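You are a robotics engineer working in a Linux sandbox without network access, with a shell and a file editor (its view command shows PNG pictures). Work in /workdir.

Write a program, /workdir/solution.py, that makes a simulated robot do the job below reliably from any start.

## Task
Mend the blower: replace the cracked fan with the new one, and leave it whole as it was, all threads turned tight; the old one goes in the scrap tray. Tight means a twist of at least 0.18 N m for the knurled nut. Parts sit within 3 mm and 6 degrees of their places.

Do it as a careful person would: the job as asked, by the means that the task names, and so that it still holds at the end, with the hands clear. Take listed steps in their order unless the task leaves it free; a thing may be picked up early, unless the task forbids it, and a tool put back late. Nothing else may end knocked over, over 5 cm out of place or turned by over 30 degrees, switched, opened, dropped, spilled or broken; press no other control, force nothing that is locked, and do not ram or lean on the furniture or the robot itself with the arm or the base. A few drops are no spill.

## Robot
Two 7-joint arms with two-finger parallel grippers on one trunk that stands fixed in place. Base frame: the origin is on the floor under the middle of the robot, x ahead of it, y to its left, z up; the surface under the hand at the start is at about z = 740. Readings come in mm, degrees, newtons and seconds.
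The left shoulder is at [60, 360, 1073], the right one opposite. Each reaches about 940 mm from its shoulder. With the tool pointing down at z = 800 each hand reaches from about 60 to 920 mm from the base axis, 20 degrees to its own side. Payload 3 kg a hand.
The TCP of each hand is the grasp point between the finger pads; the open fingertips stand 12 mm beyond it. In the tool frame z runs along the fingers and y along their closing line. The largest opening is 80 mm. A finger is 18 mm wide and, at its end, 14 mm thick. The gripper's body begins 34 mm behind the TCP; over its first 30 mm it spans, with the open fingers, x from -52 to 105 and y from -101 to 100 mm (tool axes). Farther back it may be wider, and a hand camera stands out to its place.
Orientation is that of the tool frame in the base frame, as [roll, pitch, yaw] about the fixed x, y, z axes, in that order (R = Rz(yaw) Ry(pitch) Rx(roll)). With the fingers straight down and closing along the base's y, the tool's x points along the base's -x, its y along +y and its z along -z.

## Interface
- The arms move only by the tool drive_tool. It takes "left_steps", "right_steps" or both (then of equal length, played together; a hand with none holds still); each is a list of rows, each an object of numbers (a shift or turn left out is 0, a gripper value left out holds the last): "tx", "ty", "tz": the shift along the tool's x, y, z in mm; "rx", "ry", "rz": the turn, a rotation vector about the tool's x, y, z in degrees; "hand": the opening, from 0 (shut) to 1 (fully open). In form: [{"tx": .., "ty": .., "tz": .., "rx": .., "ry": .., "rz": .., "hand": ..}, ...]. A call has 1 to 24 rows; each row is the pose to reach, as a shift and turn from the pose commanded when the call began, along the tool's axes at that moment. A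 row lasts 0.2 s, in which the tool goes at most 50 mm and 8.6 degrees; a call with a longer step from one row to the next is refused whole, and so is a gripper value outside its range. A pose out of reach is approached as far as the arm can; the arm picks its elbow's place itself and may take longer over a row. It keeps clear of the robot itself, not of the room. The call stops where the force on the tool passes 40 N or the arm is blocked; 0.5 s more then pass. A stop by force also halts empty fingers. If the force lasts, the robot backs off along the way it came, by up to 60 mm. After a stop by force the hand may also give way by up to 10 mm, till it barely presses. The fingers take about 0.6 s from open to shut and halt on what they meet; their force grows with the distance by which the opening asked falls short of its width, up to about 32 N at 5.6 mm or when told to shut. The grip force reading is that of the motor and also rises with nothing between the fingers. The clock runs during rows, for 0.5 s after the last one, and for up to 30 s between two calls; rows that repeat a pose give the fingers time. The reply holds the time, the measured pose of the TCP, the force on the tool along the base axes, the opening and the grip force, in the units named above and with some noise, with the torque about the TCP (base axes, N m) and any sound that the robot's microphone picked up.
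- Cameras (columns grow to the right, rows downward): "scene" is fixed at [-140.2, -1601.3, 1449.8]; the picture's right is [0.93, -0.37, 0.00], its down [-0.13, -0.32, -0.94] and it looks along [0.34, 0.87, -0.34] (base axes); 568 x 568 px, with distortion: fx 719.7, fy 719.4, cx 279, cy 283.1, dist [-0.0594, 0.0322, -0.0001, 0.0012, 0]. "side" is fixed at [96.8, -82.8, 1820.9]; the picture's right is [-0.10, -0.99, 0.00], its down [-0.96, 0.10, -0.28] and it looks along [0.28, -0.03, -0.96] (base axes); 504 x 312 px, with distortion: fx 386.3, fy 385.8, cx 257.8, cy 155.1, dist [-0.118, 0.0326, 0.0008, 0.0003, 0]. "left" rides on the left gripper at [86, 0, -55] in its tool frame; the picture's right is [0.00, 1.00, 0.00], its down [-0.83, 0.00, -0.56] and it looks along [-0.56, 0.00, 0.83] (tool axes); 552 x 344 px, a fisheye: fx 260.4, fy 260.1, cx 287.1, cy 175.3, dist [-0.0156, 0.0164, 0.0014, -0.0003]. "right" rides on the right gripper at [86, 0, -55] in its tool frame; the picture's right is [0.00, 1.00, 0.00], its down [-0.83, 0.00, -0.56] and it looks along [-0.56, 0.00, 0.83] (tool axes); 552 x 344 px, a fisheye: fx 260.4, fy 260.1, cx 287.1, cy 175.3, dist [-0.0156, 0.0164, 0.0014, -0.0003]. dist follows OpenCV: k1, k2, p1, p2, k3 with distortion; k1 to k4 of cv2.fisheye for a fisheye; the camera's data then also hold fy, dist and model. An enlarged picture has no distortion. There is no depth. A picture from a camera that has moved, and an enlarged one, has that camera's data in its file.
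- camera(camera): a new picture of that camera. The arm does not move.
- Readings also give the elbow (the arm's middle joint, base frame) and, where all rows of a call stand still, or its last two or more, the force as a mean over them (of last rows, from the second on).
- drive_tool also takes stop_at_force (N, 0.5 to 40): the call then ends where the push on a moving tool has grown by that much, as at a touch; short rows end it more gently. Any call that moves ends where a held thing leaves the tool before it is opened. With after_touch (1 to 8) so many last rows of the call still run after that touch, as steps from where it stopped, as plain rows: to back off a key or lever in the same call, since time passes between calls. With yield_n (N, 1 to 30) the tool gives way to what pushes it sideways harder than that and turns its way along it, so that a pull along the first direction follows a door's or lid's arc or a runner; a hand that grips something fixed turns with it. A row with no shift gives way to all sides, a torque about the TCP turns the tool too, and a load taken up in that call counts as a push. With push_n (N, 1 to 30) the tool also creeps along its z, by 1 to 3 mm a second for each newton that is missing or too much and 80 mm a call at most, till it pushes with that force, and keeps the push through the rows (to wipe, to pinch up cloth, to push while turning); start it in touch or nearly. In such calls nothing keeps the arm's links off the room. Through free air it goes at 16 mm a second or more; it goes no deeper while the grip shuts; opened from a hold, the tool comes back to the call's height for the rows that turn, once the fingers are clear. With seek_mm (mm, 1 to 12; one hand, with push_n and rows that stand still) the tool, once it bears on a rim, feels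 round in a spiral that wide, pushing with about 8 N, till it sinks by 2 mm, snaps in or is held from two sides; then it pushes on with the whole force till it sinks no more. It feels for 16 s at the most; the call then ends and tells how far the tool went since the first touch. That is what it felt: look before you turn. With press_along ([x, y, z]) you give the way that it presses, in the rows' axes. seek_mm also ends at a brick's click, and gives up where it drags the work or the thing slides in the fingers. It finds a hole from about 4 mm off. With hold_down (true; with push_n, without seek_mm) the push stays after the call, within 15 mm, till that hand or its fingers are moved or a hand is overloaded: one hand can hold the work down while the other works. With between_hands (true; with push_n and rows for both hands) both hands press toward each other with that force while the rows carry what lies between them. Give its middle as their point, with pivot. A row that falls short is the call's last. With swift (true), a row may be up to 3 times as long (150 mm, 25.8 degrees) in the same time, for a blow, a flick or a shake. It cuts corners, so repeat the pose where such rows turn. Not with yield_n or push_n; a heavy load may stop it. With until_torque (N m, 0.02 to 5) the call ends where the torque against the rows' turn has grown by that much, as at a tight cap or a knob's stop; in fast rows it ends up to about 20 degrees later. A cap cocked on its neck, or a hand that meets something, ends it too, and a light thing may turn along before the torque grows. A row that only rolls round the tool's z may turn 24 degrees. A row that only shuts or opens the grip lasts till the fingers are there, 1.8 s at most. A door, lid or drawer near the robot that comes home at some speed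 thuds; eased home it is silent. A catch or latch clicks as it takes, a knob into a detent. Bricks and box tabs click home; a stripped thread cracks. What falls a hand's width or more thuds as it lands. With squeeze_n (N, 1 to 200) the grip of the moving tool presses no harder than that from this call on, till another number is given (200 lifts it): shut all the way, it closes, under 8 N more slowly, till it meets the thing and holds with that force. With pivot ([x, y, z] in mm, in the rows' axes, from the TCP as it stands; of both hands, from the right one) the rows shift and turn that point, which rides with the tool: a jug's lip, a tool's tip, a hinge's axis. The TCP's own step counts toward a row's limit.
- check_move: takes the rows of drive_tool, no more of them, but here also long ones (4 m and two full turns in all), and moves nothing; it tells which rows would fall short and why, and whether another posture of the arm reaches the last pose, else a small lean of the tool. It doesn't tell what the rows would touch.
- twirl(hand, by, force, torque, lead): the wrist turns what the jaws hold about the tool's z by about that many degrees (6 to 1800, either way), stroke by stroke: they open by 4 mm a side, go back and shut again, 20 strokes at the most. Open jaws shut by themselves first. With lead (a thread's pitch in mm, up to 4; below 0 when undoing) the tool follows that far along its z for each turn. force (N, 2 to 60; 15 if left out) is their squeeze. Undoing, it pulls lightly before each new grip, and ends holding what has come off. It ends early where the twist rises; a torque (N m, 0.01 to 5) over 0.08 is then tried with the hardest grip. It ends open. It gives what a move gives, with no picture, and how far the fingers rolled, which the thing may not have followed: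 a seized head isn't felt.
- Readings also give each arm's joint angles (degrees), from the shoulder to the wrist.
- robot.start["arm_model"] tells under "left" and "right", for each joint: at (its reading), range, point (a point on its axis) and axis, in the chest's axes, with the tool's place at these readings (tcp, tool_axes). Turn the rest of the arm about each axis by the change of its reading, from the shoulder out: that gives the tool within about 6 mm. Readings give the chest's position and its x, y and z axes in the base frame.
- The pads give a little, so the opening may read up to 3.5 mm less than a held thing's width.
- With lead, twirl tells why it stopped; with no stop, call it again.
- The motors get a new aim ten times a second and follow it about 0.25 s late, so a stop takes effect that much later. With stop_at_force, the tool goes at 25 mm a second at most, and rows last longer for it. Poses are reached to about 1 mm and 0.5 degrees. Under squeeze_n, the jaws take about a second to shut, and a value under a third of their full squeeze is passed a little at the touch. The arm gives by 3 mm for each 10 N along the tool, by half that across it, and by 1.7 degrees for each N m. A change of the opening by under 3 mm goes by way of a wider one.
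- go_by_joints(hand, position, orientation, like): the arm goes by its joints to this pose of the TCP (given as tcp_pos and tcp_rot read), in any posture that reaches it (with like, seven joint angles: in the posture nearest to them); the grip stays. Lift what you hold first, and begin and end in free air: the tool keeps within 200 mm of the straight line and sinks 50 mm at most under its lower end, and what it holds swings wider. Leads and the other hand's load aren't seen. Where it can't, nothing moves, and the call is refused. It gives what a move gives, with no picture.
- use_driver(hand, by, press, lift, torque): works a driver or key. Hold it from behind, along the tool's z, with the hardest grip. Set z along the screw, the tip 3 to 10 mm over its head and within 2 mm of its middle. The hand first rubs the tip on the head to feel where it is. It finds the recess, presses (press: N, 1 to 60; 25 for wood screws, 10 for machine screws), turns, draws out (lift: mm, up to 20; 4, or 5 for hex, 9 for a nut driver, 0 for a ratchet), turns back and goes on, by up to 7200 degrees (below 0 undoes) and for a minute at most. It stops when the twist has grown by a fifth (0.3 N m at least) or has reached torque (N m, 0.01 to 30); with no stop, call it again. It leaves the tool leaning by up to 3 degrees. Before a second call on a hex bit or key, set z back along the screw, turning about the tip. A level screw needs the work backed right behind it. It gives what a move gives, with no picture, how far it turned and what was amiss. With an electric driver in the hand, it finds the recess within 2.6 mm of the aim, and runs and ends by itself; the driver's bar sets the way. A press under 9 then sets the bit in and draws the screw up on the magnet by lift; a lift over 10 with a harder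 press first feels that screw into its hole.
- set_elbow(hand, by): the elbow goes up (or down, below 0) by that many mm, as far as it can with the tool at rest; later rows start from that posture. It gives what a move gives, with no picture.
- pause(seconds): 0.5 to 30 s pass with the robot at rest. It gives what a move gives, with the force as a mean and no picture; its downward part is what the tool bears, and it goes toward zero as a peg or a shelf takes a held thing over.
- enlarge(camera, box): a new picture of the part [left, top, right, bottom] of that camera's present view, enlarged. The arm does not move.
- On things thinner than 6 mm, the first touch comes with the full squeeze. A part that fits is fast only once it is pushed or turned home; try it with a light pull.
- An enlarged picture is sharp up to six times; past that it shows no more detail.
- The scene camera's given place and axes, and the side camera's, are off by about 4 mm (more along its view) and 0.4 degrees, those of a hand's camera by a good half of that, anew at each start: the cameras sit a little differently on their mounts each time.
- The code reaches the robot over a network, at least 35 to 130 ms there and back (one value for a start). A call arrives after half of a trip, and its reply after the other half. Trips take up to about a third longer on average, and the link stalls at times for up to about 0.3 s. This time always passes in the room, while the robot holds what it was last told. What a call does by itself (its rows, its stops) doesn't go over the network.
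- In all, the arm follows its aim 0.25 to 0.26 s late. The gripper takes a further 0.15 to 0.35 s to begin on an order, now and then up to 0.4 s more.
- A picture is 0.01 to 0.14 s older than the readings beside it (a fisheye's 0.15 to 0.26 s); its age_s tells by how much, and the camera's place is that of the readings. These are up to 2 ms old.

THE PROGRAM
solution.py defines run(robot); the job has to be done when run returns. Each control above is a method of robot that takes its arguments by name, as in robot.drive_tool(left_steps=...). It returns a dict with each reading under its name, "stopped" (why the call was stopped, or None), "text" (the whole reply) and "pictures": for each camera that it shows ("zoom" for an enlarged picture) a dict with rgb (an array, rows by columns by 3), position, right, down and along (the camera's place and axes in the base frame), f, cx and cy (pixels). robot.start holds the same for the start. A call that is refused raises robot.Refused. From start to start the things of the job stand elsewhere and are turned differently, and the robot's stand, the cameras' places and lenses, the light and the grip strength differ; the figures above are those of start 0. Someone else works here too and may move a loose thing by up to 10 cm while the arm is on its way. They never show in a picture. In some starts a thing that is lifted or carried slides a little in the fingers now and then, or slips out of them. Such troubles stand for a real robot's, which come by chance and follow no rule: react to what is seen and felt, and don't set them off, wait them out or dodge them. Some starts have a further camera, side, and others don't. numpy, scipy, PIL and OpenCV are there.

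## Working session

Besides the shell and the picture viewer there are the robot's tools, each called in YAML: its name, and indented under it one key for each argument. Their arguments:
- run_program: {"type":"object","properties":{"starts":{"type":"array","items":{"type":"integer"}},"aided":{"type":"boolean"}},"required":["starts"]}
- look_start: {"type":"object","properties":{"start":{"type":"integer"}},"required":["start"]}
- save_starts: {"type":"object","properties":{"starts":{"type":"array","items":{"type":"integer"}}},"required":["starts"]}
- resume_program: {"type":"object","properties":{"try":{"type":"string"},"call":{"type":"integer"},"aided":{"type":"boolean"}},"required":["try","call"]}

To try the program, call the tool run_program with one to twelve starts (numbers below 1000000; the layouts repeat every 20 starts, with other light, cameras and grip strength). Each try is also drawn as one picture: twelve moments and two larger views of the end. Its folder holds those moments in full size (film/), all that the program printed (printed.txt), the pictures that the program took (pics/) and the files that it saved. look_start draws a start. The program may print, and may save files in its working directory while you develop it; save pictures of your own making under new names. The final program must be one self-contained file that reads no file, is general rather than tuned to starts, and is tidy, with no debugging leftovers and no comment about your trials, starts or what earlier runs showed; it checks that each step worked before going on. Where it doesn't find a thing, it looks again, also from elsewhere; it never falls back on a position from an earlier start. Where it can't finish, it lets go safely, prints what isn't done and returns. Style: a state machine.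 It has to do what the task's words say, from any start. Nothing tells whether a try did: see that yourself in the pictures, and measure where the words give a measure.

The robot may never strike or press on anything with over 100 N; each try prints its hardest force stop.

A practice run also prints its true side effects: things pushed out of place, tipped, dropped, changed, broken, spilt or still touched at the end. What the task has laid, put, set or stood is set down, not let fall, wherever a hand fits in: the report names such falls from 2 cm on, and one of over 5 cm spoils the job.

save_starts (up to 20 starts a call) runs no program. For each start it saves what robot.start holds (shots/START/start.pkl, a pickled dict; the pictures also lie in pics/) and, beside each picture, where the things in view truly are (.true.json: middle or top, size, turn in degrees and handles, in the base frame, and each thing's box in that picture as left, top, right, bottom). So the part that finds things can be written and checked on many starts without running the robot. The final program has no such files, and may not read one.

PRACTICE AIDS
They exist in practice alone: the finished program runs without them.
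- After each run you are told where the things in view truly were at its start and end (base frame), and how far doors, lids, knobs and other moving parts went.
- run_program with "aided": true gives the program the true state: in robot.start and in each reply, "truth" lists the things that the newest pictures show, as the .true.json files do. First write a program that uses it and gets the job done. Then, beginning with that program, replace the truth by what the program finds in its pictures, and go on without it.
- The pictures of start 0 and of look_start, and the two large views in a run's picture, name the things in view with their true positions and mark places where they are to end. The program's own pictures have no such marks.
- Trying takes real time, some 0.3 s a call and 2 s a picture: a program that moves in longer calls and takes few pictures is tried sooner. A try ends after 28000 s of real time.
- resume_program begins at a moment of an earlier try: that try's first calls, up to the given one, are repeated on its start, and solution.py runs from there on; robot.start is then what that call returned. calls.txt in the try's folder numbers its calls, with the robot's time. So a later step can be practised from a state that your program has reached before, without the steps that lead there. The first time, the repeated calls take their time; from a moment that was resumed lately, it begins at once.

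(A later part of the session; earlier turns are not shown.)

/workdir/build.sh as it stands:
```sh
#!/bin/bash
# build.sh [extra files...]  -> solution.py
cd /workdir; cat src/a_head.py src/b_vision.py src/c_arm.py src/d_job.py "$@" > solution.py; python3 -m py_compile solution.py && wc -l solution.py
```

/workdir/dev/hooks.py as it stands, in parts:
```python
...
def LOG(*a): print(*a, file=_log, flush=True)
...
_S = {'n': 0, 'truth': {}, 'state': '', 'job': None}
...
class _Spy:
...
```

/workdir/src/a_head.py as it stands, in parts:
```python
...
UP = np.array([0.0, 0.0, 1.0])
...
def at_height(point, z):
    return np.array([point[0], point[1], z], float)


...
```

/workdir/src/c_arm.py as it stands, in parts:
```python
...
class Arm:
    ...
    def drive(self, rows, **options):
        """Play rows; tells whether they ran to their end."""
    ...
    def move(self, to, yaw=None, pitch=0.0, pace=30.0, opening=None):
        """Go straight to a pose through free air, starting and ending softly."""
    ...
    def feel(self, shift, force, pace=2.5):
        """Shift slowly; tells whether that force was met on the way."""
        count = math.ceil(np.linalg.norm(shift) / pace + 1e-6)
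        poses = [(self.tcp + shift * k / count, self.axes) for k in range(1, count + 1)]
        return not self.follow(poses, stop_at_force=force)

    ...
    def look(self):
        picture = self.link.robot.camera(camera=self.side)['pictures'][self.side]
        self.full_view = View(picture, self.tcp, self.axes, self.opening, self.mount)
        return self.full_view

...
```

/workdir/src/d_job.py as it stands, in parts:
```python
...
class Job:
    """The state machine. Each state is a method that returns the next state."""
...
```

```bash
cd /workdir; for s in 81 82 83; do echo "== $s"; awk '/INJECT scrap/{f=1} f' runs/017_start$s/log.txt | grep -vE "^   [0-9]" | cut -c1-330 | head -24; done
```

```text
== 81
INJECT scrap_old_fan 8
>>> Could not lay the cracked fan in the scrap tray: the cracked fan has left the fingers.
STATE recover 334.1 | fan housing [443.  55. 852.] 0.0 0; fan [505. 411. 776.] 29.0 0; knurled nut [ 336. -170.  754.] 107.0 0; fan guard [738. 350. 769.] -106.0 0; cracked fan [496.  60. 876.] -25.0 36 | mounts [-0.42, -0.49, 2.84, -0.27, 0.11, 0.0] [-3.35, 1.15, 0.27, 0.23, 0.09, -0.01]
  FIND v29 cracked fan [485.6  60.7 832. ] sup 0.68 err [-10.4   0.7 -44. ] tilt 36 yaw -25.0
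  MEASURE v30 cracked fan [475.6  53.4 829.6] axis [ 1.  -0.9] sup 0.60 intool [-56.7   4.3 156. ] err [-20.4  -6.6 -46.4] tilt 36 yaw -25.0
STATE pull_old_fan 336.9 | fan housing [443.  55. 852.] 0.0 0; fan [505. 411. 776.] 29.0 0; knurled nut [ 336. -170.  754.] 107.0 0; fan guard [738. 350. 769.] -106.0 0; cracked fan [496.  60. 876.] -25.0 36 | mounts [-0.42, -0.49, 2.84, -0.27, 0.11, 0.0] [-3.35, 1.15, 0.27, 0.23, 0.09, -0.01]
  MEASURE v31 cracked fan [465.8  46.8 829.5] axis [0. 0.] sup 0.51 intool [-17.1  -7.1  54.8] err [-30.2 -13.2 -46.5] tilt 36 yaw -25.0
>>> Could not take the cracked fan out: the fingers shut to 0 mm, which is not the cracked fan.
STATE recover 345.5 | fan housing [443.  55. 852.] 0.0 0; fan [505. 411. 776.] 29.0 0; knurled nut [ 336. -170.  754.] 107.0 0; fan guard [738. 350. 769.] -106.0 0; cracked fan [499.  63. 866.] -24.0 29 | mounts [-0.42, -0.49, 2.84, -0.27, 0.11, 0.0] [-3.35, 1.15, 0.27, 0.23, 0.09, -0.01]
  FIND v32 cracked fan [490.8  61.8 832. ] sup 0.64 err [-11.2  -1.2 -46. ] tilt 39 yaw -30.0
  MEASURE v33 cracked fan [483.1  58.7 828.2] axis [1.2 0.9] sup 0.62 intool [-42.   11.9 156.4] err [-18.9  -4.3 -49.8] tilt 39 yaw -30.0
STATE put_straight 348.9 | fan housing [443.  55. 852.] 0.0 0; fan [505. 411. 776.] 29.0 0; knurled nut [ 336. -170.  754.] 107.0 0; fan guard [738. 350. 769.] -106.0 0; cracked fan [502.  63. 878.] -30.0 39 | mounts [-0.42, -0.49, 2.84, -0.27, 0.11, 0.0] [-3.35, 1.15, 0.27, 0.23, 0.09, -0.01]
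>>> Could not take the cracked fan out: the fingers shut to 0 mm, which is not the cracked fan.
STATE recover 359.6 | fan housing [443.  55. 852.] 0.0 0; fan [505. 411. 776.] 29.0 0; knurled nut [ 336. -170.  754.] 107.0 0; fan guard [738. 350. 769.] -106.0 0; cracked fan [505.  61. 875.] -35.0 37 | mounts [-0.42, -0.49, 2.84, -0.27, 0.11, 0.0] [-3.35, 1.15, 0.27, 0.23, 0.09, -0.01]
  FIND v34 cracked fan [495.6  61.2 832. ] sup 0.64 err [-10.4   0.2 -43. ] tilt 37 yaw -35.0
  MEASURE v35 cracked fan [487.5  57.7 832.1] axis [ 2.9 -1.6] sup 0.54 intool [-28.7  -0.5 152.7] err [-18.5  -3.3 -42.9] tilt 37 yaw -35.0
STATE put_straight 363.0 | fan housing [443.  55. 852.] 0.0 0; fan [505. 411. 776.] 29.0 0; knurled nut [ 336. -170.  754.] 107.0 0; fan guard [738. 350. 769.] -106.0 0; cracked fan [506.  61. 875.] -35.0 37 | mounts [-0.42, -0.49, 2.84, -0.27, 0.11, 0.0] [-3.35, 1.15, 0.27, 0.23, 0.09, -0.01]
>>> Could not take the cracked fan out: the fingers met something over the cracked fan.
STATE give_up 370.9 | fan housing [443.  55. 852.] 0.0 0; fan [505. 411. 776.] 29.0 0; knurled nut [ 336. -170.  754.] 107.0 0; fan guard [738. 350. 769.] -106.0 0; cracked fan [506.  61. 875.] -35.0 37 | mounts [-0.42, -0.49, 2.84, -0.27, 0.11, 0.0] [-3.35, 1.15, 0.27, 0.23, 0.09, -0.01]
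>>> Not done: take the cracked fan out; lay the cracked fan in the scrap tray; pick up the new fan; bring the new fan to the shaft; slide the new fan home; pick up the nut; bring the nut to the shaft; start the nut on its thread; run the nut down; tighten the nut; pick up the guard; bring the guard to the housing; press the guar
== 82
INJECT scrap_old_fan 20
>>> Could not lay the cracked fan in the scrap tray: the cracked fan has left the fingers.
STATE recover 259.8 | fan housing [433.  16. 852.] -43.0 0; fan [527. 386. 776.] 10.0 0; knurled nut [ 386. -480.  754.] -120.0 0; fan guard [355. 521. 769.] 34.0 0; cracked fan [435.  -3. 893.] -43.0 6 | mounts [-2.58, -0.76, 0.17, -0.22, 0.05, 0.01] [-1.94, 0.34, -3.17, -0.03, -0.03, 0.01]
  FIND v25 cracked fan [467.8   3.5 832. ] sup 0.72 err [ 32.8   6.5 -61. ] tilt 6 yaw -43.0
  MEASURE v26 cracked fan [464.9  -2.5 837.5] axis [-1.6  1.1] sup 0.60 intool [-55.    1.8 148.1] err [ 29.9   0.5 -55.5] tilt 6 yaw -43.0
STATE put_straight 262.5 | fan housing [433.  16. 852.] -43.0 0; fan [527. 386. 776.] 10.0 0; knurled nut [ 386. -480.  754.] -120.0 0; fan guard [355. 521. 769.] 34.0 0; cracked fan [435.  -3. 893.] -43.0 6 | mounts [-2.58, -0.76, 0.17, -0.22, 0.05, 0.01] [-1.94, 0.34, -3.17, -0.03, -0.03, 0.01]
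>>> Could not lay the cracked fan in the scrap tray: the fingers met something over the cracked fan.
STATE recover 269.0 | fan housing [433.  16. 852.] -43.0 0; fan [527. 386. 776.] 10.0 0; knurled nut [ 386. -480.  754.] -120.0 0; fan guard [355. 521. 769.] 34.0 0; cracked fan [442.   2. 899.] -43.0 11 | mounts [-2.58, -0.76, 0.17, -0.22, 0.05, 0.01] [-1.94, 0.34, -3.17, -0.03, -0.03, 0.01]
  FIND v27 cracked fan [462.4   2.5 832. ] sup 0.76 err [ 25.4   2.5 -59. ] tilt 5 yaw -43.0
  MEASURE v28 cracked fan [460.1   0.3 835.3] axis [0.7 2.7] sup 0.62 intool [-19.8   2.6 149.6] err [ 23.1   0.3 -55.7] tilt 5 yaw -43.0
STATE put_straight 272.5 | fan housing [433.  16. 852.] -43.0 0; fan [527. 386. 776.] 10.0 0; knurled nut [ 386. -480.  754.] -120.0 0; fan guard [355. 521. 769.] 34.0 0; cracked fan [437.   0. 891.] -43.0 5 | mounts [-2.58, -0.76, 0.17, -0.22, 0.05, 0.01] [-1.94, 0.34, -3.17, -0.03, -0.03, 0.01]
>>> Could not lay the cracked fan in the scrap tray: the right hand fell short of its aim.
STATE recover 276.8 | fan housing [433.  16. 852.] -43.0 0; fan [527. 386. 776.] 10.0 0; knurled nut [ 386. -480.  754.] -120.0 0; fan guard [355. 521. 769.] 34.0 0; cracked fan [444.   9. 898.] -46.0 11 | mounts [-2.58, -0.76, 0.17, -0.22, 0.05, 0.01] [-1.94, 0.34, -3.17, -0.03, -0.03, 0.01]
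>>> Could not lay the cracked fan in the scrap tray: the right hand fell short of its aim.
STATE give_up 278.4 | fan housing [433.  16. 852.] -43.0 0; fan [527. 386. 776.] 10.0 0; knurled nut [ 386. -480.  754.] -120.0 0; fan guard [355. 521. 769.] 34.0 0; cracked fan [440.   6. 888.] -46.0 4 | mounts [-2.58, -0.76, 0.17, -0.22, 0.05, 0.01] [-1.94, 0.34, -3.17, -0.03, -0.03, 0.01]
>>> Not done: lay the cracked fan in the scrap tray; pick up the new fan; bring the new fan to the shaft; slide the new fan home; pick up the nut; bring the nut to the shaft; start the nut on its thread; run the nut down; tighten the nut; pick up the guard; bring the guard to the housing; press the guard on.
== 83
INJECT scrap_old_fan 40
>>> Could not lay the cracked fan in the scrap tray: the cracked fan has left the fingers.
STATE recover 268.0 | fan housing [636. -42. 852.] -66.0 0; fan [693. 283. 776.] 170.0 0; knurled nut [ 434. -197.  754.] -144.0 0; fan guard [509. 171. 769.] -11.0 0; cracked fan [651. -64. 895.] -88.0 37 | mounts [0.87, -0.42, -4.23, 0.04, 0.19, 0.01] [-2.66, -0.7, 0.84, -0.17, -0.15, 0.02]
  FIND v24 cracked fan [655.3 -79.2 832. ] sup 0.74 err [  4.3 -15.2 -63. ] tilt 37 yaw -88.0
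  MEASURE v25 cracked fan [650.7 -69.9 847.2] axis [-0.8 -1.9] sup 0.62 intool [-54.7   8.8 138.8] err [ -0.3  -5.9 -47.8] tilt 37 yaw -88.0
STATE put_straight 270.9 | fan housing [636. -42. 852.] -66.0 0; fan [693. 283. 776.] 170.0 0; knurled nut [ 434. -197.  754.] -144.0 0; fan guard [509. 171. 769.] -11.0 0; cracked fan [651. -64. 895.] -88.0 37 | mounts [0.87, -0.42, -4.23, 0.04, 0.19, 0.01] [-2.66, -0.7, 0.84, -0.17, -0.15, 0.02]
>>> Could not lay the cracked fan in the scrap tray: the fingers met something over the cracked fan.
STATE recover 279.8 | fan housing [636. -41. 852.] -66.0 0; fan [693. 283. 776.] 170.0 0; knurled nut [ 434. -197.  754.] -144.0 0; fan guard [509. 171. 769.] -11.0 0; cracked fan [649. -64. 895.] -88.0 37 | mounts [0.87, -0.42, -4.23, 0.04, 0.19, 0.01] [-2.66, -0.7, 0.84, -0.17, -0.15, 0.02]
  FIND v26 cracked fan [650.7 -79.9 832. ] sup 0.78 err [  1.7 -15.9 -63. ] tilt 37 yaw -88.0
  MEASURE v27 cracked fan [646.5 -68.6 841.8] axis [-0.4  0.8] sup 0.53 intool [-20.4   1.5 143.7] err [ -2.5  -4.6 -53.2] tilt 37 yaw -88.0
STATE put_straight 282.7 | fan housing [636. -41. 852.] -66.0 0; fan [693. 283. 776.] 170.0 0; knurled nut [ 434. -197.  754.] -144.0 0; fan guard [509. 171. 769.] -11.0 0; cracked fan [649. -64. 895.] -88.0 37 | mounts [0.87, -0.42, -4.23, 0.04, 0.19, 0.01] [-2.66, -0.7, 0.84, -0.17, -0.15, 0.02]
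>>> Could not lay the cracked fan in the scrap tray: the right hand was stopped: stopped in row 3 (right hand): the force on the tool passed its limit at 40 N (the readings are from after the stop); the commanded pose is now the measured one.
STATE recover 287.1 | fan housing [636. -41. 852.] -66.0 0; fan [693. 283. 776.] 170.0 0; knurled nut [ 434. -197.  754.] -144.0 0; fan guard [509. 171. 769.] -11.0 0; cracked fan [650. -63. 894.] -89.0 36 | mounts [0.87, -0.42, -4.23, 0.04, 0.19, 0.01] [-2.66, -0.7, 0.84, -0.17, -0.15, 0.02]
  FIND v28 cracked fan [651.5 -78.6 832. ] sup 0.78 err [  1.5 -15.6 -62. ] tilt 36 yaw -89.0
  MEASURE v29 cracked fan [646.6 -68.7 841.9] axis [-1.6  0.3] sup 0.51 intool [-25.2  -0.7 142.6] err [ -3.4  -5.7 -52.1] tilt 36 yaw -89.0
STATE put_straight 290.0 | fan housing [636. -41. 852.] -66.0 0; fan [693. 283. 776.] 170.0 0; knurled nut [ 434. -197.  754.] -144.0 0; fan guard [509. 171. 769.] -11.0 0; cracked fan [650. -63. 894.] -89.0 36 | mounts [0.87, -0.42, -4.23, 0.04, 0.19, 0.01] [-2.66, -0.7, 0.84, -0.17, -0.15, 0.02]
>>> Could not lay the cracked fan in the scrap tray: the fingers met something over the cracked fan.
STATE give_up 295.4 | fan housing [636. -41. 852.] -66.0 0; fan [693. 283. 776.] 170.0 0; knurled nut [ 434. -197.  754.] -144.0 0; fan guard [509. 171. 769.] -11.0 0; cracked fan [651. -62. 892.] -90.0 35 | mounts [0.87, -0.42, -4.23, 0.04, 0.19, 0.01] [-2.66, -0.7, 0.84, -0.17, -0.15, 0.02]
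>>> Not done: lay the cracked fan in the scrap tray; pick up the new fan; bring the new fan to the shaft; slide the new fan home; pick up the nut; bring the nut to the shaft; start the nut on its thread; run the nut down; tighten the nut; pick up the guard; bring the guard to the housing; press the guard on.
```

```bash
cd /workdir; awk '/STATE park_nut/{f=1} f' runs/017_start81/log.txt | cut -c1-260 | head -60
```

```text
STATE park_nut 236.8 | fan housing [443.  57. 852.] -59.0 0; fan [505. 411. 776.] 29.0 0; knurled nut [444.  57. 858.] 94.0 0; fan guard [738. 350. 769.] -106.0 0; cracked fan [443.  57. 832.] -59.0 0 | mounts [-0.42, -0.49, 2.84, -0.27, 0.11, 0.0] [-3.35, 1.1
   238.5 r drive n4 {'stop_at_force': 10.0} [443.6, 56.4, 876.8] [179.8, 0.0, 57.0] F [-0.1, 0.1, -1.0] T 0.0 w 27.9 37.1 
   240.1 r drive n16  [443.8, 57.1, 877.7] [179.9, 0.0, 4.4] F [-0.8, 0.8, 0.5] T -0.01 w 0.1 20.8 stopped in row 5 (right hand): the held thing left the tool; the commanded pose is now the measured one
>>> Could not lay the nut aside: the nut has left the fingers.
STATE recover 240.1 | fan housing [443.  57. 852.] -59.0 0; fan [505. 411. 776.] 29.0 0; knurled nut [443.  57. 853.] 93.0 0; fan guard [738. 350. 769.] -106.0 0; cracked fan [443.  57. 832.] -59.0 0 | mounts [-0.42, -0.49, 2.84, -0.27, 0.11, 0.0] [-3.35, 1.15
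   241.8 r drive n5  [444.4, 57.2, 985.6] [179.9, 0.1, 4.5] F [0.1, 0.6, -0.2] T 0.01 w 0.1 20.7 
   244.2 r drive n9  [443.9, 56.0, 985.9] [-179.9, -0.1, 179.6] F [1.2, -0.2, -0.2] T 0.0 w 0.1 20.7 
   245.6 r drive n1  [419.4, 56.9, 983.6] [179.9, 0.0, -179.8] F [0.4, 0.6, 0.5] T 0.01 w 79.9 0.0 
  FIND v24 nut [446.7  55.2 846. ] sup 0.93 err [ 3.7 -1.8 -7. ] tilt 0 yaw 93.0
  MEASURE v25 nut [444.1  56.  851.8] axis [0.1 0.5] sup 0.94 intool [-24.7  -1.2 131.8] err [ 1.1 -1.  -1.2] tilt 0 yaw 93.0
STATE undo_nut 245.6 | fan housing [443.  57. 852.] -59.0 0; fan [505. 411. 776.] 29.0 0; knurled nut [443.  57. 853.] 93.0 0; fan guard [738. 350. 769.] -106.0 0; cracked fan [443.  57. 832.] -59.0 0 | mounts [-0.42, -0.49, 2.84, -0.27, 0.11, 0.0] [-3.35, 1.1
   247.7 r drive n4  [418.3, 56.5, 907.7] [179.9, 0.0, -179.7] F [-0.2, -0.3, 0.4] T -0.02 w 79.9 0.1 
  MEASURE v26 housing [442.9  56.3 852.1] axis [0. 0.] sup 0.50 intool [-24.6  -0.4  55.6] err [-0.1 -0.7  0.1] tilt 0 yaw -59.0
   249.2 r drive n3  [418.7, 57.0, 907.7] [-180.0, -0.1, 129.0] F [0.1, 0.9, -0.3] T 0.01 w 79.9 0.1 
   250.5 r drive n3  [443.3, 56.6, 870.0] [179.9, 0.0, 127.8] F [-0.6, 1.2, 0.6] T -0.02 w 47.0 0.1 
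   252.1 r drive n5 {'stop_at_force': 6.0} [442.7, 55.7, 852.3] [179.9, 0.0, 127.8] F [1.0, 0.0, 0.0] T 0.01 w 47.0 0.1 
   254.4 r drive n1  [442.7, 56.0, 852.6] [179.9, 0.0, 127.5] F [2.5, 1.4, 0.2] T -0.02 w 28.2 36.7 
   257.6 r drive n13  [442.5, 56.4, 854.0] [-180.0, 0.0, 57.2] F [-1.8, 2.0, 1.5] T -0.23 w 29.4 36.9 
   258.9 r drive n6 {'stop_at_force': 4.0} [442.4, 56.2, 854.1] [-180.0, 0.1, 57.2] F [-0.9, 0.9, 0.5] T 0.01 w 29.3 36.7 stopped in row 3 (right hand): the force on the tool changed by as much as was asked; the commanded pose now lies on the row's line, as fa
   259.7 r drive n1  [442.4, 56.2, 854.1] [-180.0, 0.1, 57.2] F [-0.2, 0.0, -0.9] T 0.0 w 29.3 37.2 
   260.7 r drive n1  [442.4, 56.2, 854.1] [-180.0, 0.1, 57.2] F [-0.2, 1.1, -0.2] T -0.02 w 41.0 0.0 
   263.9 r drive n13  [442.8, 56.6, 853.9] [179.9, -0.1, 127.0] F [-0.6, 0.4, 0.5] T 0.0 w 41.0 0.1 
   265.2 r drive n1  [442.3, 56.8, 853.7] [179.9, -0.1, 127.4] F [-0.2, -0.4, 0.6] T -0.02 w 28.8 37.4 
   268.4 r drive n13  [442.4, 56.2, 855.7] [180.0, 0.1, 58.0] F [-0.3, 1.5, -0.2] T -0.01 w 28.5 36.9 
   269.9 r drive n6 {'stop_at_force': 4.0} [442.4, 56.2, 855.7] [-180.0, 0.0, 57.6] F [-0.4, -1.0, 0.1] T 0.0 w 28.5 37.2 stopped in row 4 (right hand): the force on the tool changed by as much as was asked; the commanded pose now lies on the row's line, as fa
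   270.8 r drive n1  [442.4, 56.2, 855.7] [-180.0, 0.0, 57.6] F [0.0, 0.0, -0.5] T 0.04 w 28.5 36.4 
   272.4 r drive n1  [442.4, 56.2, 855.7] [-180.0, 0.0, 57.6] F [0.9, 0.8, -0.4] T 0.01 w 41.1 0.0 
   275.6 r drive n13  [442.3, 55.8, 855.7] [180.0, 0.0, 126.7] F [-0.7, -0.2, -0.5] T 0.01 w 41.1 0.0 
   276.5 r drive n1  [442.8, 56.6, 854.7] [180.0, 0.0, 128.2] F [-0.4, -0.3, 0.7] T -0.02 w 41.1 0.0 
   277.9 r drive n1  [442.3, 56.4, 854.5] [-179.9, 0.0, 128.2] F [-2.8, -2.4, 0.3] T -0.02 w 28.1 36.8 
   281.3 r drive n13  [444.0, 57.2, 855.6] [179.6, -0.2, 57.0] F [2.5, 0.0, -0.6] T -0.23 w 29.0 37.1 
   282.6 r drive n6 {'stop_at_force': 4.0} [443.7, 57.2, 855.6] [179.6, -0.2, 57.1] F [-0.2, -0.6, 0.0] T -0.16 w 29.0 36.8 stopped in row 3 (right hand): the force on the tool changed by as much as was asked; the commanded pose now lies on the row's line, as 
   283.4 r drive n1  [443.8, 57.3, 855.6] [180.0, 0.0, 56.8] F [-1.1, 1.5, -1.4] T -0.13 w 29.0 37.1 
   284.9 r drive n1  [443.8, 57.3, 855.6] [-180.0, 0.0, 57.3] F [-0.4, 0.9, 0.0] T 0.0 w 40.9 0.1 
   288.2 r drive n13  [443.3, 57.5, 855.5] [-179.9, -0.4, 126.8] F [-2.2, -3.2, 0.1] T 0.03 w 41.2 1.5 
   289.1 r drive n1  [442.9, 56.0, 855.7] [-179.9, 0.1, 127.8] F [-0.7, -0.3, 0.0] T 0.0 w 40.6 0.0 
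   290.1 r drive n1  [442.5, 55.8, 855.3] [-179.9, 0.1, 127.8] F [-0.6, -0.9, 0.9] T 0.02 w 28.1 37.1 
   293.4 r drive n13  [443.3, 56.3, 856.5] [180.0, 0.0, 57.6] F [-1.1, 2.9, -0.6] T 0.03 w 28.1 36.5 
   295.2 r drive n6 {'stop_at_force': 4.0} [442.8, 55.6, 861.3] [-180.0, 0.1, 57.4] F [0.3, 0.8, -0.2] T 0.01 w 28.1 36.9 
STATE park_nut 295.2 | fan housing [443.  55. 852.] 0.0 0; fan [505. 411. 776.] 29.0 0; knurled nut [442.  54. 859.] -15.0 0; fan guard [738. 350. 769.] -106.0 0; cracked fan [443.  56. 832.] -5.0 0 | mounts [-0.42, -0.49, 2.84, -0.27, 0.11, 0.0] [-3.35, 1.15,
   296.9 r drive n4 {'stop_at_force': 10.0} [443.2, 56.6, 878.5] [179.9, 0.1, 57.5] F [0.0, -0.2, -0.1] T -0.01 w 28.1 37.0 
   300.9 r drive n16  [443.7, 56.2, 877.1] [-180.0, 0.0, -179.4] F [-0.8, 1.1, -0.5] T 0.0 w 28.0 36.7 
   303.9 r drive n12  [333.2, -169.8, 878.2] [-179.7, 0.1, 179.5] F [0.5, -0.7, -0.8] T 0.02 w 27.9 37.3 
   306.0 r drive n7  [335.2, -168.8, 774.4] [179.9, -0.1, 179.5] F [1.1, 0.0, -0.7] T 0.01 w 27.9 37.0 
   308.5 r drive n16 {'stop_at_force': 3.0} [334.6, -170.2, 760.4] [179.9, -0.1, 179.5] F [0.0, -0.5, 0.4] T 0.02 w 27.9 37.2 stopped in row 9 (right hand): the force on the tool changed by as much as was asked; the commanded pose now lies on the row's line, a
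   309.8 r drive n1  [334.6, -170.2, 760.3] [179.9, -0.1, 179.5] F [0.4, -0.4, -0.4] T -0.04 w 46.8 0.0 
   311.0 r drive n3  [333.9, -169.5, 790.8] [179.9, -0.1, 179.5] F [0.1, -0.1, 0.2] T 0.01 w 46.8 0.0 
   312.4 r drive n3  [310.4, -168.4, 808.9] [-179.8, 0.2, 179.9] F [-0.5, -0.9, -0.7] T 0.01 w 79.9 0.0 
  MEASURE v27 nut [ 337.3 -170.3  752.6] axis [0. 0.] sup 1.00 intool [-26.7  -1.6  56.4] err [ 1.3 -0.3 -1.4] tilt 0 yaw 107.0
STATE pull_old_fan 312.4 | fan housing [443.  55. 852.] 0.0 0; fan [505. 411. 776.] 29.0 0; knurled nut [ 336. -170.  754.] 107.0 0; fan guard [738. 350. 769.] -106.0 0; cracked fan [443.  56. 832.] -5.0 0 | mounts [-0.42, -0.49, 2.84, -0.27, 0.11, 0.0] [-3.35
   314.3 r drive n5  [310.1, -170.0, 912.4] [-180.0, 0.1, 179.9] F [0.2, 1.2, -0.3] T -0.05 w 79.9 0.1 
   317.0 r drive n10  [417.6, 57.2, 910.5] [-179.9, 0.1, 179.9] F [-0.3, 0.5, -0.4] T -0.03 w 79.9 0.0 
   318.0 r drive n1  [417.2, 55.8, 888.4] [179.6, -0.2, 179.9] F [0.0, 0.2, 0.3] T 0.03 w 79.9 0.2 
  MEASURE v28 cracked fan [441.4  55.3 832.9] axis [0. 0.] sup 0.74 intool [-24.4  -0.8  55.4] err [-1.6 -0.7  0.9] tilt 0 yaw -5.0
   319.6 r drive n3  [442.2, 55.5, 849.3] [-179.7, -0.3, -180.0] F [0.4, 0.5, -0.5] T 0.02 w 58.8 0.1 
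   321.2 r drive n5 {'stop_at_force': 6.0} [440.3, 55.4, 832.0] [-179.7, -0.3, -180.0] F [0.5, 0.4, -0.4] T -0.02 w 58.8 0.1 
   322.0 r drive n1  [442.2, 54.8, 832.1] [180.0, 0.1, 180.0] F [-0.2, 0.3, -0.5] T 0.0 w 58.8 0.1 
   322.9 r drive n1  [441.6, 55.6, 831.0] [180.0, 0.1, 180.0] F [-0.9, 0.1, 1.5] T 0.03 w 58.8 0.0 
   323.7 r drive n1  [440.8, 55.1, 832.8] [180.0, 0.2, 180.0] F [0.1, -0.8, -0.7] T 0.0 w 58.8 0.0 
   324.5 r drive n1  [441.7, 55.7, 832.9] [180.0, 0.1, 180.0] F [-0.2, -0.5, -0.1] T -0.03 w 58.8 0.1 
```

```bash
cd /workdir; awk '/INJECT park_nut/{f=1} f' runs/017_start86/log.txt | cut -c1-230 | head -75
```

```text
INJECT park_nut 0
   165.1 r drive n1  [441.0, -132.9, 877.7] [-179.9, -0.2, 179.4] F [0.8, 0.7, -0.1] T -0.03 w 36.9 0.1 
   166.2 r drive n1  [441.0, -132.9, 877.7] [-179.9, -0.2, 179.4] F [-0.1, 0.4, 0.4] T -0.01 w 0.1 31.7 
>>> Could not lay the nut aside: the nut has left the fingers.
STATE recover 166.2 | fan housing [ 440. -133.  852.] -93.0 0; fan [451. 207. 776.] -10.0 0; knurled nut [ 440. -133.  853.] -152.0 0; fan guard [689. 224. 769.] -93.0 0; cracked fan [ 440. -133.  832.] -93.0 0 | mounts [-0.51, 0.
   167.8 r drive n5  [439.5, -132.5, 985.0] [179.9, 0.0, 179.4] F [-0.8, -0.1, 0.6] T 0.03 w 0.1 32.2 
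   169.1 r drive n1  [416.9, -134.0, 984.2] [179.8, 0.2, -179.6] F [0.3, -0.2, 0.8] T 0.03 w 80.0 0.0 
  FIND v15 nut [ 444.  -132.9  846. ] sup 0.83 err [ 4.   0.1 -7. ] tilt 0 yaw -152.0
  MEASURE v16 nut [ 441.4 -132.5  851.7] axis [ 0.1 -0.5] sup 0.95 intool [-24.    0.9 132.6] err [ 1.4  0.5 -1.3] tilt 0 yaw -152.0
STATE undo_nut 169.1 | fan housing [ 440. -133.  852.] -93.0 0; fan [451. 207. 776.] -10.0 0; knurled nut [ 440. -133.  853.] -152.0 0; fan guard [689. 224. 769.] -93.0 0; cracked fan [ 440. -133.  832.] -93.0 0 | mounts [-0.51, 0
   170.9 r drive n4  [415.1, -132.7, 907.4] [180.0, -0.2, 179.9] F [-1.1, -0.9, 0.0] T 0.01 w 80.0 0.1 
  MEASURE v17 housing [ 439.8 -133.   851.8] axis [0. 0.] sup 0.59 intool [-24.9  -0.2  55.5] err [-0.2  0.  -0.2] tilt 0 yaw -93.0
   172.3 r drive n3  [415.8, -133.1, 907.8] [-179.6, 0.3, 112.1] F [-0.1, -1.4, -0.6] T 0.02 w 80.0 0.0 
   173.5 r drive n3  [439.0, -132.6, 869.9] [179.7, -0.4, 111.3] F [0.0, 0.4, 0.3] T 0.04 w 47.1 0.1 
   175.1 r drive n5 {'stop_at_force': 6.0} [440.2, -133.0, 853.3] [179.6, -0.4, 111.4] F [0.4, -0.5, -0.4] T 0.01 w 47.1 0.1 
   175.8 r drive n1  [440.4, -132.6, 852.0] [-179.8, 0.2, 110.9] F [0.0, 0.3, -0.5] T 0.01 w 47.1 0.1 
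   176.6 r drive n1  [440.4, -132.7, 852.1] [-179.9, 0.1, 110.8] F [0.5, 0.1, 0.2] T 0.02 w 47.1 0.1 
   177.3 r drive n1  [439.4, -133.3, 852.0] [-179.9, 0.1, 110.8] F [0.2, 0.5, -0.1] T -0.02 w 47.1 0.1 
   179.0 r drive n1  [439.7, -133.2, 853.0] [179.7, 0.1, 110.8] F [1.7, -0.2, -0.1] T -0.03 w 29.3 40.6 
   180.5 r drive n13  [438.9, -134.0, 853.8] [180.0, 0.1, -170.0] F [0.6, 0.7, -0.6] T -0.01 w 29.0 40.6 stops so far: 1, the hardest at 40 N | stopped in row 5 (right hand): the force on the tool passed its limit at 40 N (the rea
   181.7 r drive n6 {'stop_at_force': 4.0} [438.9, -134.0, 853.8] [180.0, 0.1, -170.0] F [0.7, 0.4, -0.9] T 0.04 w 29.0 40.6 stops so far: 1, the hardest at 40 N | stopped in row 3 (right hand): the force on the tool changed by as
   182.4 r drive n1  [438.9, -134.0, 853.8] [180.0, 0.2, -170.0] F [-0.5, -0.1, -0.4] T 0.04 w 29.0 41.0 stops so far: 1, the hardest at 40 N
   183.9 r drive n1  [438.9, -134.0, 853.8] [180.0, 0.2, -170.0] F [0.6, 0.6, -0.3] T 0.03 w 40.9 0.2 stops so far: 1, the hardest at 40 N
   185.3 r drive n4  [439.0, -133.9, 854.3] [180.0, 0.1, 110.5] F [-0.4, -0.5, 0.3] T 0.01 w 40.9 0.1 stops so far: 1, the hardest at 40 N
   186.0 r drive n1  [439.9, -133.2, 852.3] [180.0, 0.1, 111.1] F [-0.3, -0.4, 0.4] T -0.03 w 40.9 0.1 stops so far: 1, the hardest at 40 N
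   187.2 r drive n1  [439.9, -133.4, 852.3] [-180.0, 0.1, 111.5] F [0.3, -0.8, 0.0] T -0.02 w 28.4 40.7 stops so far: 1, the hardest at 40 N
   190.3 r drive n13  [440.2, -132.9, 853.9] [179.9, -0.2, 40.6] F [2.9, 1.2, 1.2] T -0.14 w 29.3 41.4 stops so far: 1, the hardest at 40 N
   191.7 r drive n6 {'stop_at_force': 4.0} [440.2, -133.0, 853.9] [179.9, -0.2, 40.6] F [-0.7, -0.4, -0.6] T -0.07 w 29.3 41.1 stops so far: 1, the hardest at 40 N | stopped in row 4 (right hand): the force on the tool changed by 
   192.5 r drive n1  [440.2, -133.0, 853.9] [179.9, -0.2, 40.6] F [0.1, 0.0, -0.5] T -0.11 w 29.3 41.1 stops so far: 1, the hardest at 40 N
   193.6 r drive n1  [439.5, -133.3, 853.8] [180.0, 0.3, 40.6] F [0.2, -0.8, 0.3] T 0.0 w 41.3 0.0 stops so far: 1, the hardest at 40 N
   196.8 r drive n13  [439.6, -132.4, 854.4] [-179.8, -0.1, 110.6] F [-0.3, 0.2, -0.3] T -0.01 w 41.3 0.1 stops so far: 1, the hardest at 40 N
   197.6 r drive n1  [440.0, -133.5, 853.2] [-179.8, -0.1, 111.2] F [0.2, -0.2, -0.1] T 0.0 w 41.3 0.1 stops so far: 1, the hardest at 40 N
   198.7 r drive n1  [439.3, -133.6, 852.9] [-179.7, -0.1, 111.1] F [-3.3, -0.8, -0.3] T 0.0 w 29.6 40.7 stops so far: 1, the hardest at 40 N
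   201.9 r drive n13  [440.7, -134.0, 854.2] [-179.8, -0.1, 40.3] F [0.6, -2.4, -1.7] T -0.26 w 28.9 40.4 stops so far: 1, the hardest at 40 N
   203.1 r drive n6 {'stop_at_force': 4.0} [440.6, -133.9, 854.2] [-179.8, -0.1, 40.4] F [-0.5, -0.7, -0.3] T -0.2 w 28.8 41.2 stops so far: 1, the hardest at 40 N | stopped in row 4 (right hand): the force on the tool changed by 
   203.9 r drive n1  [440.6, -133.9, 854.2] [-179.9, 0.0, 40.4] F [2.7, 1.9, -1.4] T -0.27 w 28.8 41.4 stops so far: 1, the hardest at 40 N
   205.6 r drive n1  [440.5, -133.9, 854.3] [179.7, 0.1, 40.9] F [-0.5, 0.2, 0.5] T 0.0 w 40.5 0.1 stops so far: 1, the hardest at 40 N
   208.8 r drive n13  [439.9, -133.7, 854.5] [179.9, 0.2, 110.6] F [0.1, -1.2, -0.1] T -0.01 w 40.5 0.0 stops so far: 1, the hardest at 40 N
   209.9 r drive n1  [439.4, -133.9, 853.8] [-179.9, 0.2, 110.8] F [-3.7, -0.3, -0.7] T -0.03 w 28.3 40.8 stops so far: 1, the hardest at 40 N
   212.5 r drive n13  [441.5, -134.5, 854.7] [180.0, 0.0, -53.9] F [0.6, -1.5, -1.1] T -0.01 w 0.1 26.6 stops so far: 1, the hardest at 40 N | stopped in row 11 (right hand): the held thing left the tool; the commanded pose is now
>>> Could not undo the nut: the nut has left the fingers.
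STATE recover 212.5 | fan housing [ 430. -110.  852.] 53.0 0; fan [451. 207. 776.] -10.0 0; knurled nut [ 430. -110.  853.] -37.0 0; fan guard [689. 224. 769.] -93.0 0; cracked fan [ 430. -110.  832.] 39.0 0 | mounts [-0.51, 0.02,
   214.2 r drive n6  [441.2, -133.9, 985.2] [180.0, 0.0, -53.8] F [-0.7, 0.0, -0.3] T -0.04 w 0.1 26.3 stops so far: 1, the hardest at 40 N
   216.1 r drive n6  [440.5, -133.5, 985.1] [-179.9, 0.1, 179.8] F [0.0, 0.9, -0.1] T -0.04 w 0.1 26.2 stops so far: 1, the hardest at 40 N
   217.4 r drive n1  [415.7, -134.1, 986.2] [179.9, -0.2, -179.8] F [0.3, 0.0, 0.8] T 0.03 w 80.0 0.1 stops so far: 1, the hardest at 40 N
  FIND v18 nut [ 434.4 -108.7  846. ] sup 0.89 err [ 4.4  1.3 -7. ] tilt 0 yaw -37.0
  MEASURE v19 nut [ 431.  -109.2  851.5] axis [ 0.3 -0.5] sup 0.96 intool [-15.9  24.6 134.6] err [ 1.   0.8 -1.5] tilt 0 yaw -37.0
STATE put_straight 217.4 | fan housing [ 430. -110.  852.] 53.0 0; fan [451. 207. 776.] -10.0 0; knurled nut [ 430. -110.  853.] -37.0 0; fan guard [689. 224. 769.] -93.0 0; cracked fan [ 430. -110.  832.] 39.0 0 | mounts [-0.51, 
   218.8 r drive n1  [431.1, -109.6, 983.8] [-179.8, 0.3, -179.9] F [0.3, 0.2, 0.8] T -0.01 w 80.0 0.1 stops so far: 1, the hardest at 40 N
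   220.6 r drive n6  [430.5, -108.4, 902.8] [179.6, 0.0, -179.9] F [0.1, -0.5, 0.9] T -0.01 w 80.0 0.0 stops so far: 1, the hardest at 40 N
   221.7 r drive n3  [430.8, -109.4, 869.9] [-179.7, -0.3, 179.7] F [0.0, 0.2, 0.2] T 0.04 w 46.9 0.1 stops so far: 1, the hardest at 40 N
   223.5 r drive n5 {'stop_at_force': 6.0} [431.2, -109.6, 852.2] [-179.7, -0.3, 179.6] F [-0.6, -0.3, 0.0] T -0.02 w 46.9 0.0 stops so far: 1, the hardest at 40 N
   224.7 r drive n1  [431.1, -109.6, 852.1] [-179.7, -0.3, 179.6] F [0.7, -0.9, 0.5] T 0.01 w 28.1 41.3 stops so far: 1, the hardest at 40 N
   226.0 r drive n6 {'stop_at_force': 10.0} [430.2, -109.7, 851.9] [-179.8, -0.3, 179.6] F [-1.0, 0.0, 0.5] T 0.0 w 28.1 40.5 stops so far: 1, the hardest at 40 N | stopped in row 2 (right hand): the force on the tool changed by a
>>> Could not undo the nut: the nut sticks.
STATE recover 226.0 | fan housing [ 429. -110.  852.] 53.0 0; fan [451. 207. 776.] -10.0 0; knurled nut [ 429. -110.  853.] -37.0 0; fan guard [689. 224. 769.] -93.0 0; cracked fan [ 429. -109.  832.] 39.0 0 | mounts [-0.51, 0.02,
   227.0 r drive n7 {'stop_at_force': 4.0} [430.2, -109.7, 851.9] [-179.7, -0.3, 179.7] F [-0.3, -0.8, 0.4] T 0.01 w 28.1 41.1 stops so far: 1, the hardest at 40 N | stopped in row 2 (right hand): the force on the tool changed by 
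   228.2 r drive n1  [431.1, -109.2, 852.0] [-179.7, -0.3, 179.6] F [0.3, -0.1, -0.3] T 0.01 w 47.3 0.0 stops so far: 1, the hardest at 40 N
   229.3 r drive n3  [431.3, -110.3, 882.5] [179.7, 0.0, 179.7] F [0.5, 0.6, 0.0] T 0.03 w 47.3 0.0 stops so far: 1, the hardest at 40 N
   230.9 r drive n5  [431.1, -109.5, 984.6] [-179.9, 0.2, 179.6] F [0.1, 0.1, -0.1] T 0.01 w 47.3 0.0 stops so far: 1, the hardest at 40 N
   232.1 r drive n1  [405.6, -108.9, 984.5] [-179.9, 0.2, -179.8] F [0.2, 0.2, 0.2] T 0.0 w 79.9 0.1 stops so far: 1, the hardest at 40 N
  FIND v20 nut [ 432.5 -109.2  846. ] sup 0.85 err [ 3.5  0.8 -7. ] tilt 0 yaw -37.0
  MEASURE v21 nut [ 430.3 -108.9  851.6] axis [ 0.1 -0.4] sup 0.94 intool [-24.2   0.2 133. ] err [ 1.3  1.1 -1.4] tilt 0 yaw -37.0
STATE put_straight 232.1 | fan housing [ 429. -110.  852.] 53.0 0; fan [451. 207. 776.] -10.0 0; knurled nut [ 429. -110.  853.] -37.0 0; fan guard [689. 224. 769.] -93.0 0; cracked fan [ 429. -109.  832.] 39.0 0 | mounts [-0.51, 
   233.4 r drive n1  [430.2, -109.3, 985.7] [179.8, -0.5, -179.8] F [-0.7, -0.5, -0.3] T 0.03 w 79.9 0.0 stops so far: 1, the hardest at 40 N
   235.1 r drive n6  [431.5, -109.2, 900.6] [-179.8, 0.0, 179.7] F [-0.3, 0.4, 1.4] T 0.0 w 79.9 0.1 stops so far: 1, the hardest at 40 N
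   236.3 r drive n3  [429.8, -109.2, 870.5] [180.0, 0.2, -179.9] F [1.0, 0.1, 0.0] T -0.01 w 47.3 0.1 stops so far: 1, the hardest at 40 N
   237.8 r drive n5 {'stop_at_force': 6.0} [430.7, -108.4, 852.2] [180.0, 0.2, -179.9] F [0.0, -0.8, -0.1] T -0.03 w 47.3 0.0 stops so far: 1, the hardest at 40 N
   239.5 r drive n1  [430.7, -108.6, 852.2] [180.0, 0.2, -179.9] F [-0.5, 0.0, 0.8] T -0.03 w 28.1 41.3 stops so far: 1, the hardest at 40 N
   240.9 r drive n6 {'stop_at_force': 10.0} [430.1, -109.0, 852.2] [180.0, 0.2, -179.9] F [0.8, 0.0, 0.2] T -0.08 w 28.1 41.2 stops so far: 1, the hardest at 40 N | stopped in row 2 (right hand): the force on the tool changed by a
>>> Could not undo the nut: the nut sticks.
STATE give_up 240.9 | fan housing [ 428. -109.  852.] 53.0 0; fan [451. 207. 776.] -10.0 0; knurled nut [ 428. -109.  853.] -37.0 0; fan guard [689. 224. 769.] -93.0 0; cracked fan [ 428. -109.  832.] 39.0 0 | mounts [-0.51, 0.02,
   241.9 r drive n7 {'stop_at_force': 4.0} [430.2, -109.0, 852.2] [180.0, 0.2, -179.9] F [0.6, -0.7, 0.4] T 0.02 w 28.1 40.4 stops so far: 1, the hardest at 40 N | stopped in row 2 (right hand): the force on the tool changed by as
   243.3 r drive n1  [430.2, -109.0, 852.2] [180.0, 0.2, -179.9] F [-0.2, 0.0, -0.4] T 0.01 w 47.2 0.1 stops so far: 1, the hardest at 40 N
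   244.4 r drive n3  [430.6, -108.2, 882.3] [180.0, 0.2, -179.9] F [-0.2, 0.1, -0.5] T 0.0 w 47.2 0.1 stops so far: 1, the hardest at 40 N
```

```bash
cd /workdir; ls runs/017_start86 | head -20; grep -nE " 1(6[4-9]|7[0-9]|8[01])\.[0-9]" runs/017_start86/calls.txt | cut -c1-150 | head -40; echo; grep -nE " 2(3[6-9]|4[0-9]|5[0-9])\.[0-9]" runs/017_start81/calls.txt | cut -c1-150 | head -30; ls dev
```

```text
calls.txt
film
film.png
log.txt
meas.pkl
pics
printed.txt
solution.py
v001.pkl
v002.pkl
v003.pkl
v004.pkl
v005.pkl
v006.pkl
v007.pkl
v008.pkl
v009.pkl
v010.pkl
v011.pkl
v012.pkl
96:96 165.1 s drive_tool
97:97 166.2 s drive_tool
98:98 167.8 s drive_tool
99:99 169.1 s drive_tool
100:100 169.1 s camera
101:101 169.2 s enlarge
102:102 170.9 s drive_tool
103:103 171.0 s enlarge
104:104 172.3 s drive_tool
105:105 173.5 s drive_tool
106:106 175.1 s drive_tool
107:107 175.8 s drive_tool
108:108 176.6 s drive_tool
109:109 177.3 s drive_tool
110:110 179.0 s drive_tool
111:111 180.5 s drive_tool
112:112 181.7 s drive_tool

128:128 236.8 s drive_tool
129:129 238.5 s drive_tool
130:130 240.1 s drive_tool
131:131 241.8 s drive_tool
132:132 244.2 s drive_tool
133:133 245.6 s drive_tool
134:134 245.7 s camera
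135:135 245.9 s enlarge
136:136 247.7 s drive_tool
137:137 247.8 s enlarge
138:138 249.2 s drive_tool
139:139 250.5 s drive_tool
140:140 252.1 s drive_tool
141:141 254.4 s drive_tool
142:142 257.6 s drive_tool
143:143 258.9 s drive_tool
144:144 259.7 s drive_tool
ask1.py
ask2.py
ba.py
col.py
drift.py
drops1.py
drops_view.py
e1.py
e10.py
e2.py
e3.py
e4.py
e5.py
e6.py
e7.py
e8.py
e9.py
hooks.py
inject.py
lib.py
lib2.py
mont.py
mos.py
plan1.py
prof.py
t1.py
t2.py
t3.py
t4.py
vis.py
```

```bash
cd /workdir; awk '/STATE undo_nut/{f=1} /STATE park_nut/{exit} f' runs/017_start86/log.txt | cut -c1-200 | grep -E "n13|stop_at" | head -30
```

```text
   78.4 r drive n5 {'stop_at_force': 6.0} [440.9, -133.0, 847.1] [179.9, 0.2, 111.4] F [0.9, 0.2, -0.8] T 0.0 w 47.0 0.1 
   82.7 r drive n13  [440.3, -133.3, 848.5] [179.7, 0.1, 41.1] F [-4.7, -0.5, 1.1] T 0.01 w 29.0 40.9 
   87.4 r drive n13  [441.0, -133.3, 848.0] [-179.8, 0.3, 110.0] F [0.3, -0.6, -0.3] T 0.04 w 41.2 0.1 
   92.0 r drive n13  [440.1, -133.4, 849.2] [179.7, 0.1, 41.3] F [-4.5, -1.8, 2.8] T -0.03 w 29.4 40.8 
   97.2 r drive n13  [441.1, -133.3, 849.1] [179.9, 0.2, 109.8] F [-0.4, 0.4, 0.3] T 0.02 w 41.1 0.1 
   103.8 r drive n13  [440.1, -132.1, 850.2] [179.8, 0.1, 40.7] F [-2.0, 1.2, 3.7] T 0.0 w 29.4 41.0 
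   109.0 r drive n13  [440.6, -132.5, 850.1] [-179.7, 0.2, 110.3] F [0.5, -0.4, -0.5] T -0.02 w 41.3 0.0 
   113.3 r drive n13  [439.6, -133.2, 850.7] [179.9, 0.2, 41.5] F [-3.1, -1.9, 2.0] T 0.06 w 29.2 41.3 
   117.6 r drive n13  [440.5, -133.3, 850.5] [-179.9, 0.0, 110.5] F [0.7, 0.0, -0.3] T 0.02 w 41.4 0.0 
   121.9 r drive n13  [439.5, -133.4, 851.9] [179.9, 0.2, 41.3] F [-3.1, -0.4, 1.8] T 0.01 w 29.4 41.0 
   123.1 r drive n6 {'stop_at_force': 4.0} [439.5, -133.4, 851.9] [179.9, 0.2, 41.3] F [-0.2, 0.0, -0.3] T 0.03 w 29.4 40.6 stopped in row 3 (right hand): the force on the tool changed by as much as w
   128.6 r drive n13  [440.1, -132.4, 852.4] [-180.0, 0.1, 110.7] F [1.0, 0.6, -0.2] T -0.02 w 41.2 0.1 
   134.4 r drive n13  [439.8, -133.7, 853.1] [-179.9, 0.0, 41.0] F [-3.2, -1.0, 0.0] T 0.02 w 28.8 41.2 
   135.5 r drive n6 {'stop_at_force': 4.0} [439.8, -133.7, 853.1] [-179.9, 0.1, 41.1] F [-3.7, -1.7, 1.0] T -0.01 w 28.8 40.9 stopped in row 3 (right hand): the force on the tool changed by as much as
   140.9 r drive n13  [440.4, -133.3, 852.8] [-180.0, 0.1, 110.8] F [0.7, -0.1, -0.6] T 0.03 w 41.0 0.1 
   145.4 r drive n13  [439.8, -133.5, 853.8] [-179.9, 0.1, 40.8] F [-3.4, -1.5, -0.5] T -0.01 w 29.0 41.1 
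   146.4 r drive n6 {'stop_at_force': 4.0} [439.8, -133.5, 853.9] [-179.8, 0.1, 40.9] F [-0.4, 0.1, -0.3] T 0.0 w 29.0 41.3 stopped in row 2 (right hand): the force on the tool changed by as much as w
   151.9 r drive n13  [440.2, -133.7, 853.7] [179.5, 0.1, 110.3] F [-0.3, 0.3, 0.2] T 0.02 w 40.8 0.1 
   156.2 r drive n13  [440.3, -133.4, 854.1] [180.0, -0.1, 41.2] F [-2.1, 0.6, -1.0] T 0.03 w 28.6 41.4 
   157.9 r drive n6 {'stop_at_force': 4.0} [441.0, -133.1, 859.8] [-179.9, -0.3, 41.0] F [0.9, -1.0, -0.6] T 0.02 w 28.6 40.8 
```

```bash
cd /workdir; cat > dev/e11.py <<'E'

def run(robot):
    j = Job(_Spy(robot)); a = j.right
    a.feel(6 * UP, 12.0, pace=1.0)
    for t in j.link.readings.get('truth') or []: LOG(t)
    a.move(at_height(a.tcp, 853))
    for k in range(24):
        a.drive([{'rz': -6.0, 'tz': -0.02}, {'rz': -12.0, 'tz': -0.04}, {'rz': -12.0, 'tz': -0.04}, {'rz': -12.0, 'tz': -0.04}])
        LOG(j.link.readings['right_ft_torque'], {t['name']: (t['yaw'], t['tilt'], t['foot_top_z'][1]) for t in j.link.readings.get('truth') or []})
    a.feel(6 * UP, 12.0, pace=1.0)
    a.look()
    LOG(_S['truth'])
E
./build.sh dev/hooks.py dev/e11.py
```

```text
1247 solution.py
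```

resume_program:
  try: "017_start86"
  call: 110
  aided: true

```text
start 86: the program crashed; ended at 182 s after 2 calls; force stops 1, the hardest at 40 N; side effects: fu nut is still touched; picture: runs/018_start86/film.png
truly, at the start (base frame, mm): fan housing middle [441.0, -133.0, 796.0], turned -93.0 degrees; fan middle [453.0, 201.0, 758.0], turned -10.0 degrees; knurled nut middle [441.0, -133.0, 839.0], turned -93.0 degrees; fan guard middle [441.0, -133.0, 858.0], turned -93.0 degrees; cracked fan middle [436.0, -135.0, 814.0], turned -93.0 degrees; scrap top [437.0, -418.0, 744.0], turned -75.0 degrees; scrap tray middle [437.0, -418.0, 755.0], turned -75.0 degrees; leaflet middle [776.0, -195.0, 873.0], turned -100.0 degrees
truly, at the end (base frame, mm): fan housing middle [438.0, -134.0, 796.0], turned -92.0 degrees; fan middle [453.0, 201.0, 758.0], turned -10.0 degrees; knurled nut middle [438.0, -134.0, 846.0], turned -151.0 degrees; fan guard middle [690.0, 224.0, 754.0], turned -93.0 degrees; cracked fan middle [434.0, -137.0, 814.0], turned -92.0 degrees; scrap top [437.0, -418.0, 744.0], turned -75.0 degrees; scrap tray middle [437.0, -418.0, 755.0], turned -75.0 degrees; leaflet middle [776.0, -195.0, 873.0], turned -100.0 degrees
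Traceback (most recent call last):
  File "solution.py", line 1241, in run
    a.move(at_height(a.tcp, 853))
    ~~~~~~^^^^^^^^^^^^^^^^^^^^^^^
  File "solution.py", line 481, in move
    raise Trouble(f"the {self.side} hand was stopped: {self.link.readings['stopped']}")
<run_path>.Trouble: the right hand was stopped: stopped in row 1 (right hand): the force on the tool passed its limit at 40 N (the readings are from after the stop); the commanded pose is now the measured one
```

```bash
cd /workdir; cat runs/018_start86/log.txt | cut -c1-700
```

```text
   181.0 r drive n7 {'stop_at_force': 12.0} [438.8, -133.5, 859.3] [179.8, -0.1, 110.7] F [-0.6, 1.3, -0.3] T -0.02 w 29.1 41.0 
{'name': 'fan housing', 'centre': [438.0, -134.0, 796.0], 'size': [200.0, 200.0, 112.0], 'yaw': -92.0, 'tilt': 0, 'foot_top_z': [740.0, 852.0]}
{'name': 'fan', 'centre': [453.0, 201.0, 758.0], 'size': [158.0, 154.0, 36.0], 'yaw': -10.0, 'tilt': 0, 'foot_top_z': [740.0, 776.0], 'handles': [[451.0, 207.0, 769.0]]}
{'name': 'knurled nut', 'centre': [439.0, -134.0, 852.0], 'size': [30.0, 29.0, 14.0], 'yaw': -151.0, 'tilt': 1, 'foot_top_z': [845.0, 859.0]}
{'name': 'fan guard', 'centre': [690.0, 224.0, 754.0], 'size': [194.0, 194.0, 29.0], 'yaw': -93.0, 'tilt': 0, 'foot_top_z': [740.0, 769.0]}
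{'name': 'cracked fan', 'centre': [433.0, -136.0, 814.0], 'size': [158.0, 154.0, 36.0], 'yaw': -92.0, 'tilt': 0, 'foot_top_z': [796.0, 832.0], 'handles': [[438.0, -134.0, 825.0]]}
{'name': 'scrap', 'top': [437.0, -418.0, 744.0], 'size': [214.0, 214.0], 'yaw': -75.0}
{'name': 'scrap tray', 'centre': [437.0, -418.0, 755.0], 'size': [220.0, 220.0, 30.0], 'yaw': -75.0, 'tilt': 0, 'foot_top_z': [740.0, 770.0]}
{'name': 'leaflet', 'centre': [776.0, -195.0, 873.0], 'size': [420.0, 193.0, 265.0], 'yaw': -100.0, 'tilt': 0, 'foot_top_z': [740.0, 1005.0]}
   182.0 r drive n1  [437.9, -133.8, 853.7] [-180.0, -0.1, 110.6] F [-0.9, -0.5, 0.0] T -0.01 w 28.4 40.5 stops so far: 1, the hardest at 40 N | stopped in row 1 (right hand): the force on the tool passed its limit at 40 N (the readings are from after the stop); the commanded pose is now the measured one
```

```bash
cd /workdir; cat > dev/e11.py <<'E'

def run(robot):
    j = Job(_Spy(robot)); a = j.right
    def st(): LOG('      ', {t['name'][-7:]: (t['centre'][:2], t['yaw'], t['tilt'], t['foot_top_z'][1]) for t in j.link.readings.get('truth') or [] if t['name'] in ('fan housing', 'knurled nut')})
    for k in range(22):
        a.drive([{'rz': -6.0, 'tz': -0.02}, {'rz': -12.0, 'tz': -0.04}, {'rz': -12.0, 'tz': -0.04}, {'rz': -12.0, 'tz': -0.04}])
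        st()
    a.feel(6 * UP, 12.0, pace=1.0)
    st()
E
./build.sh dev/hooks.py dev/e11.py
```

```text
1244 solution.py
```

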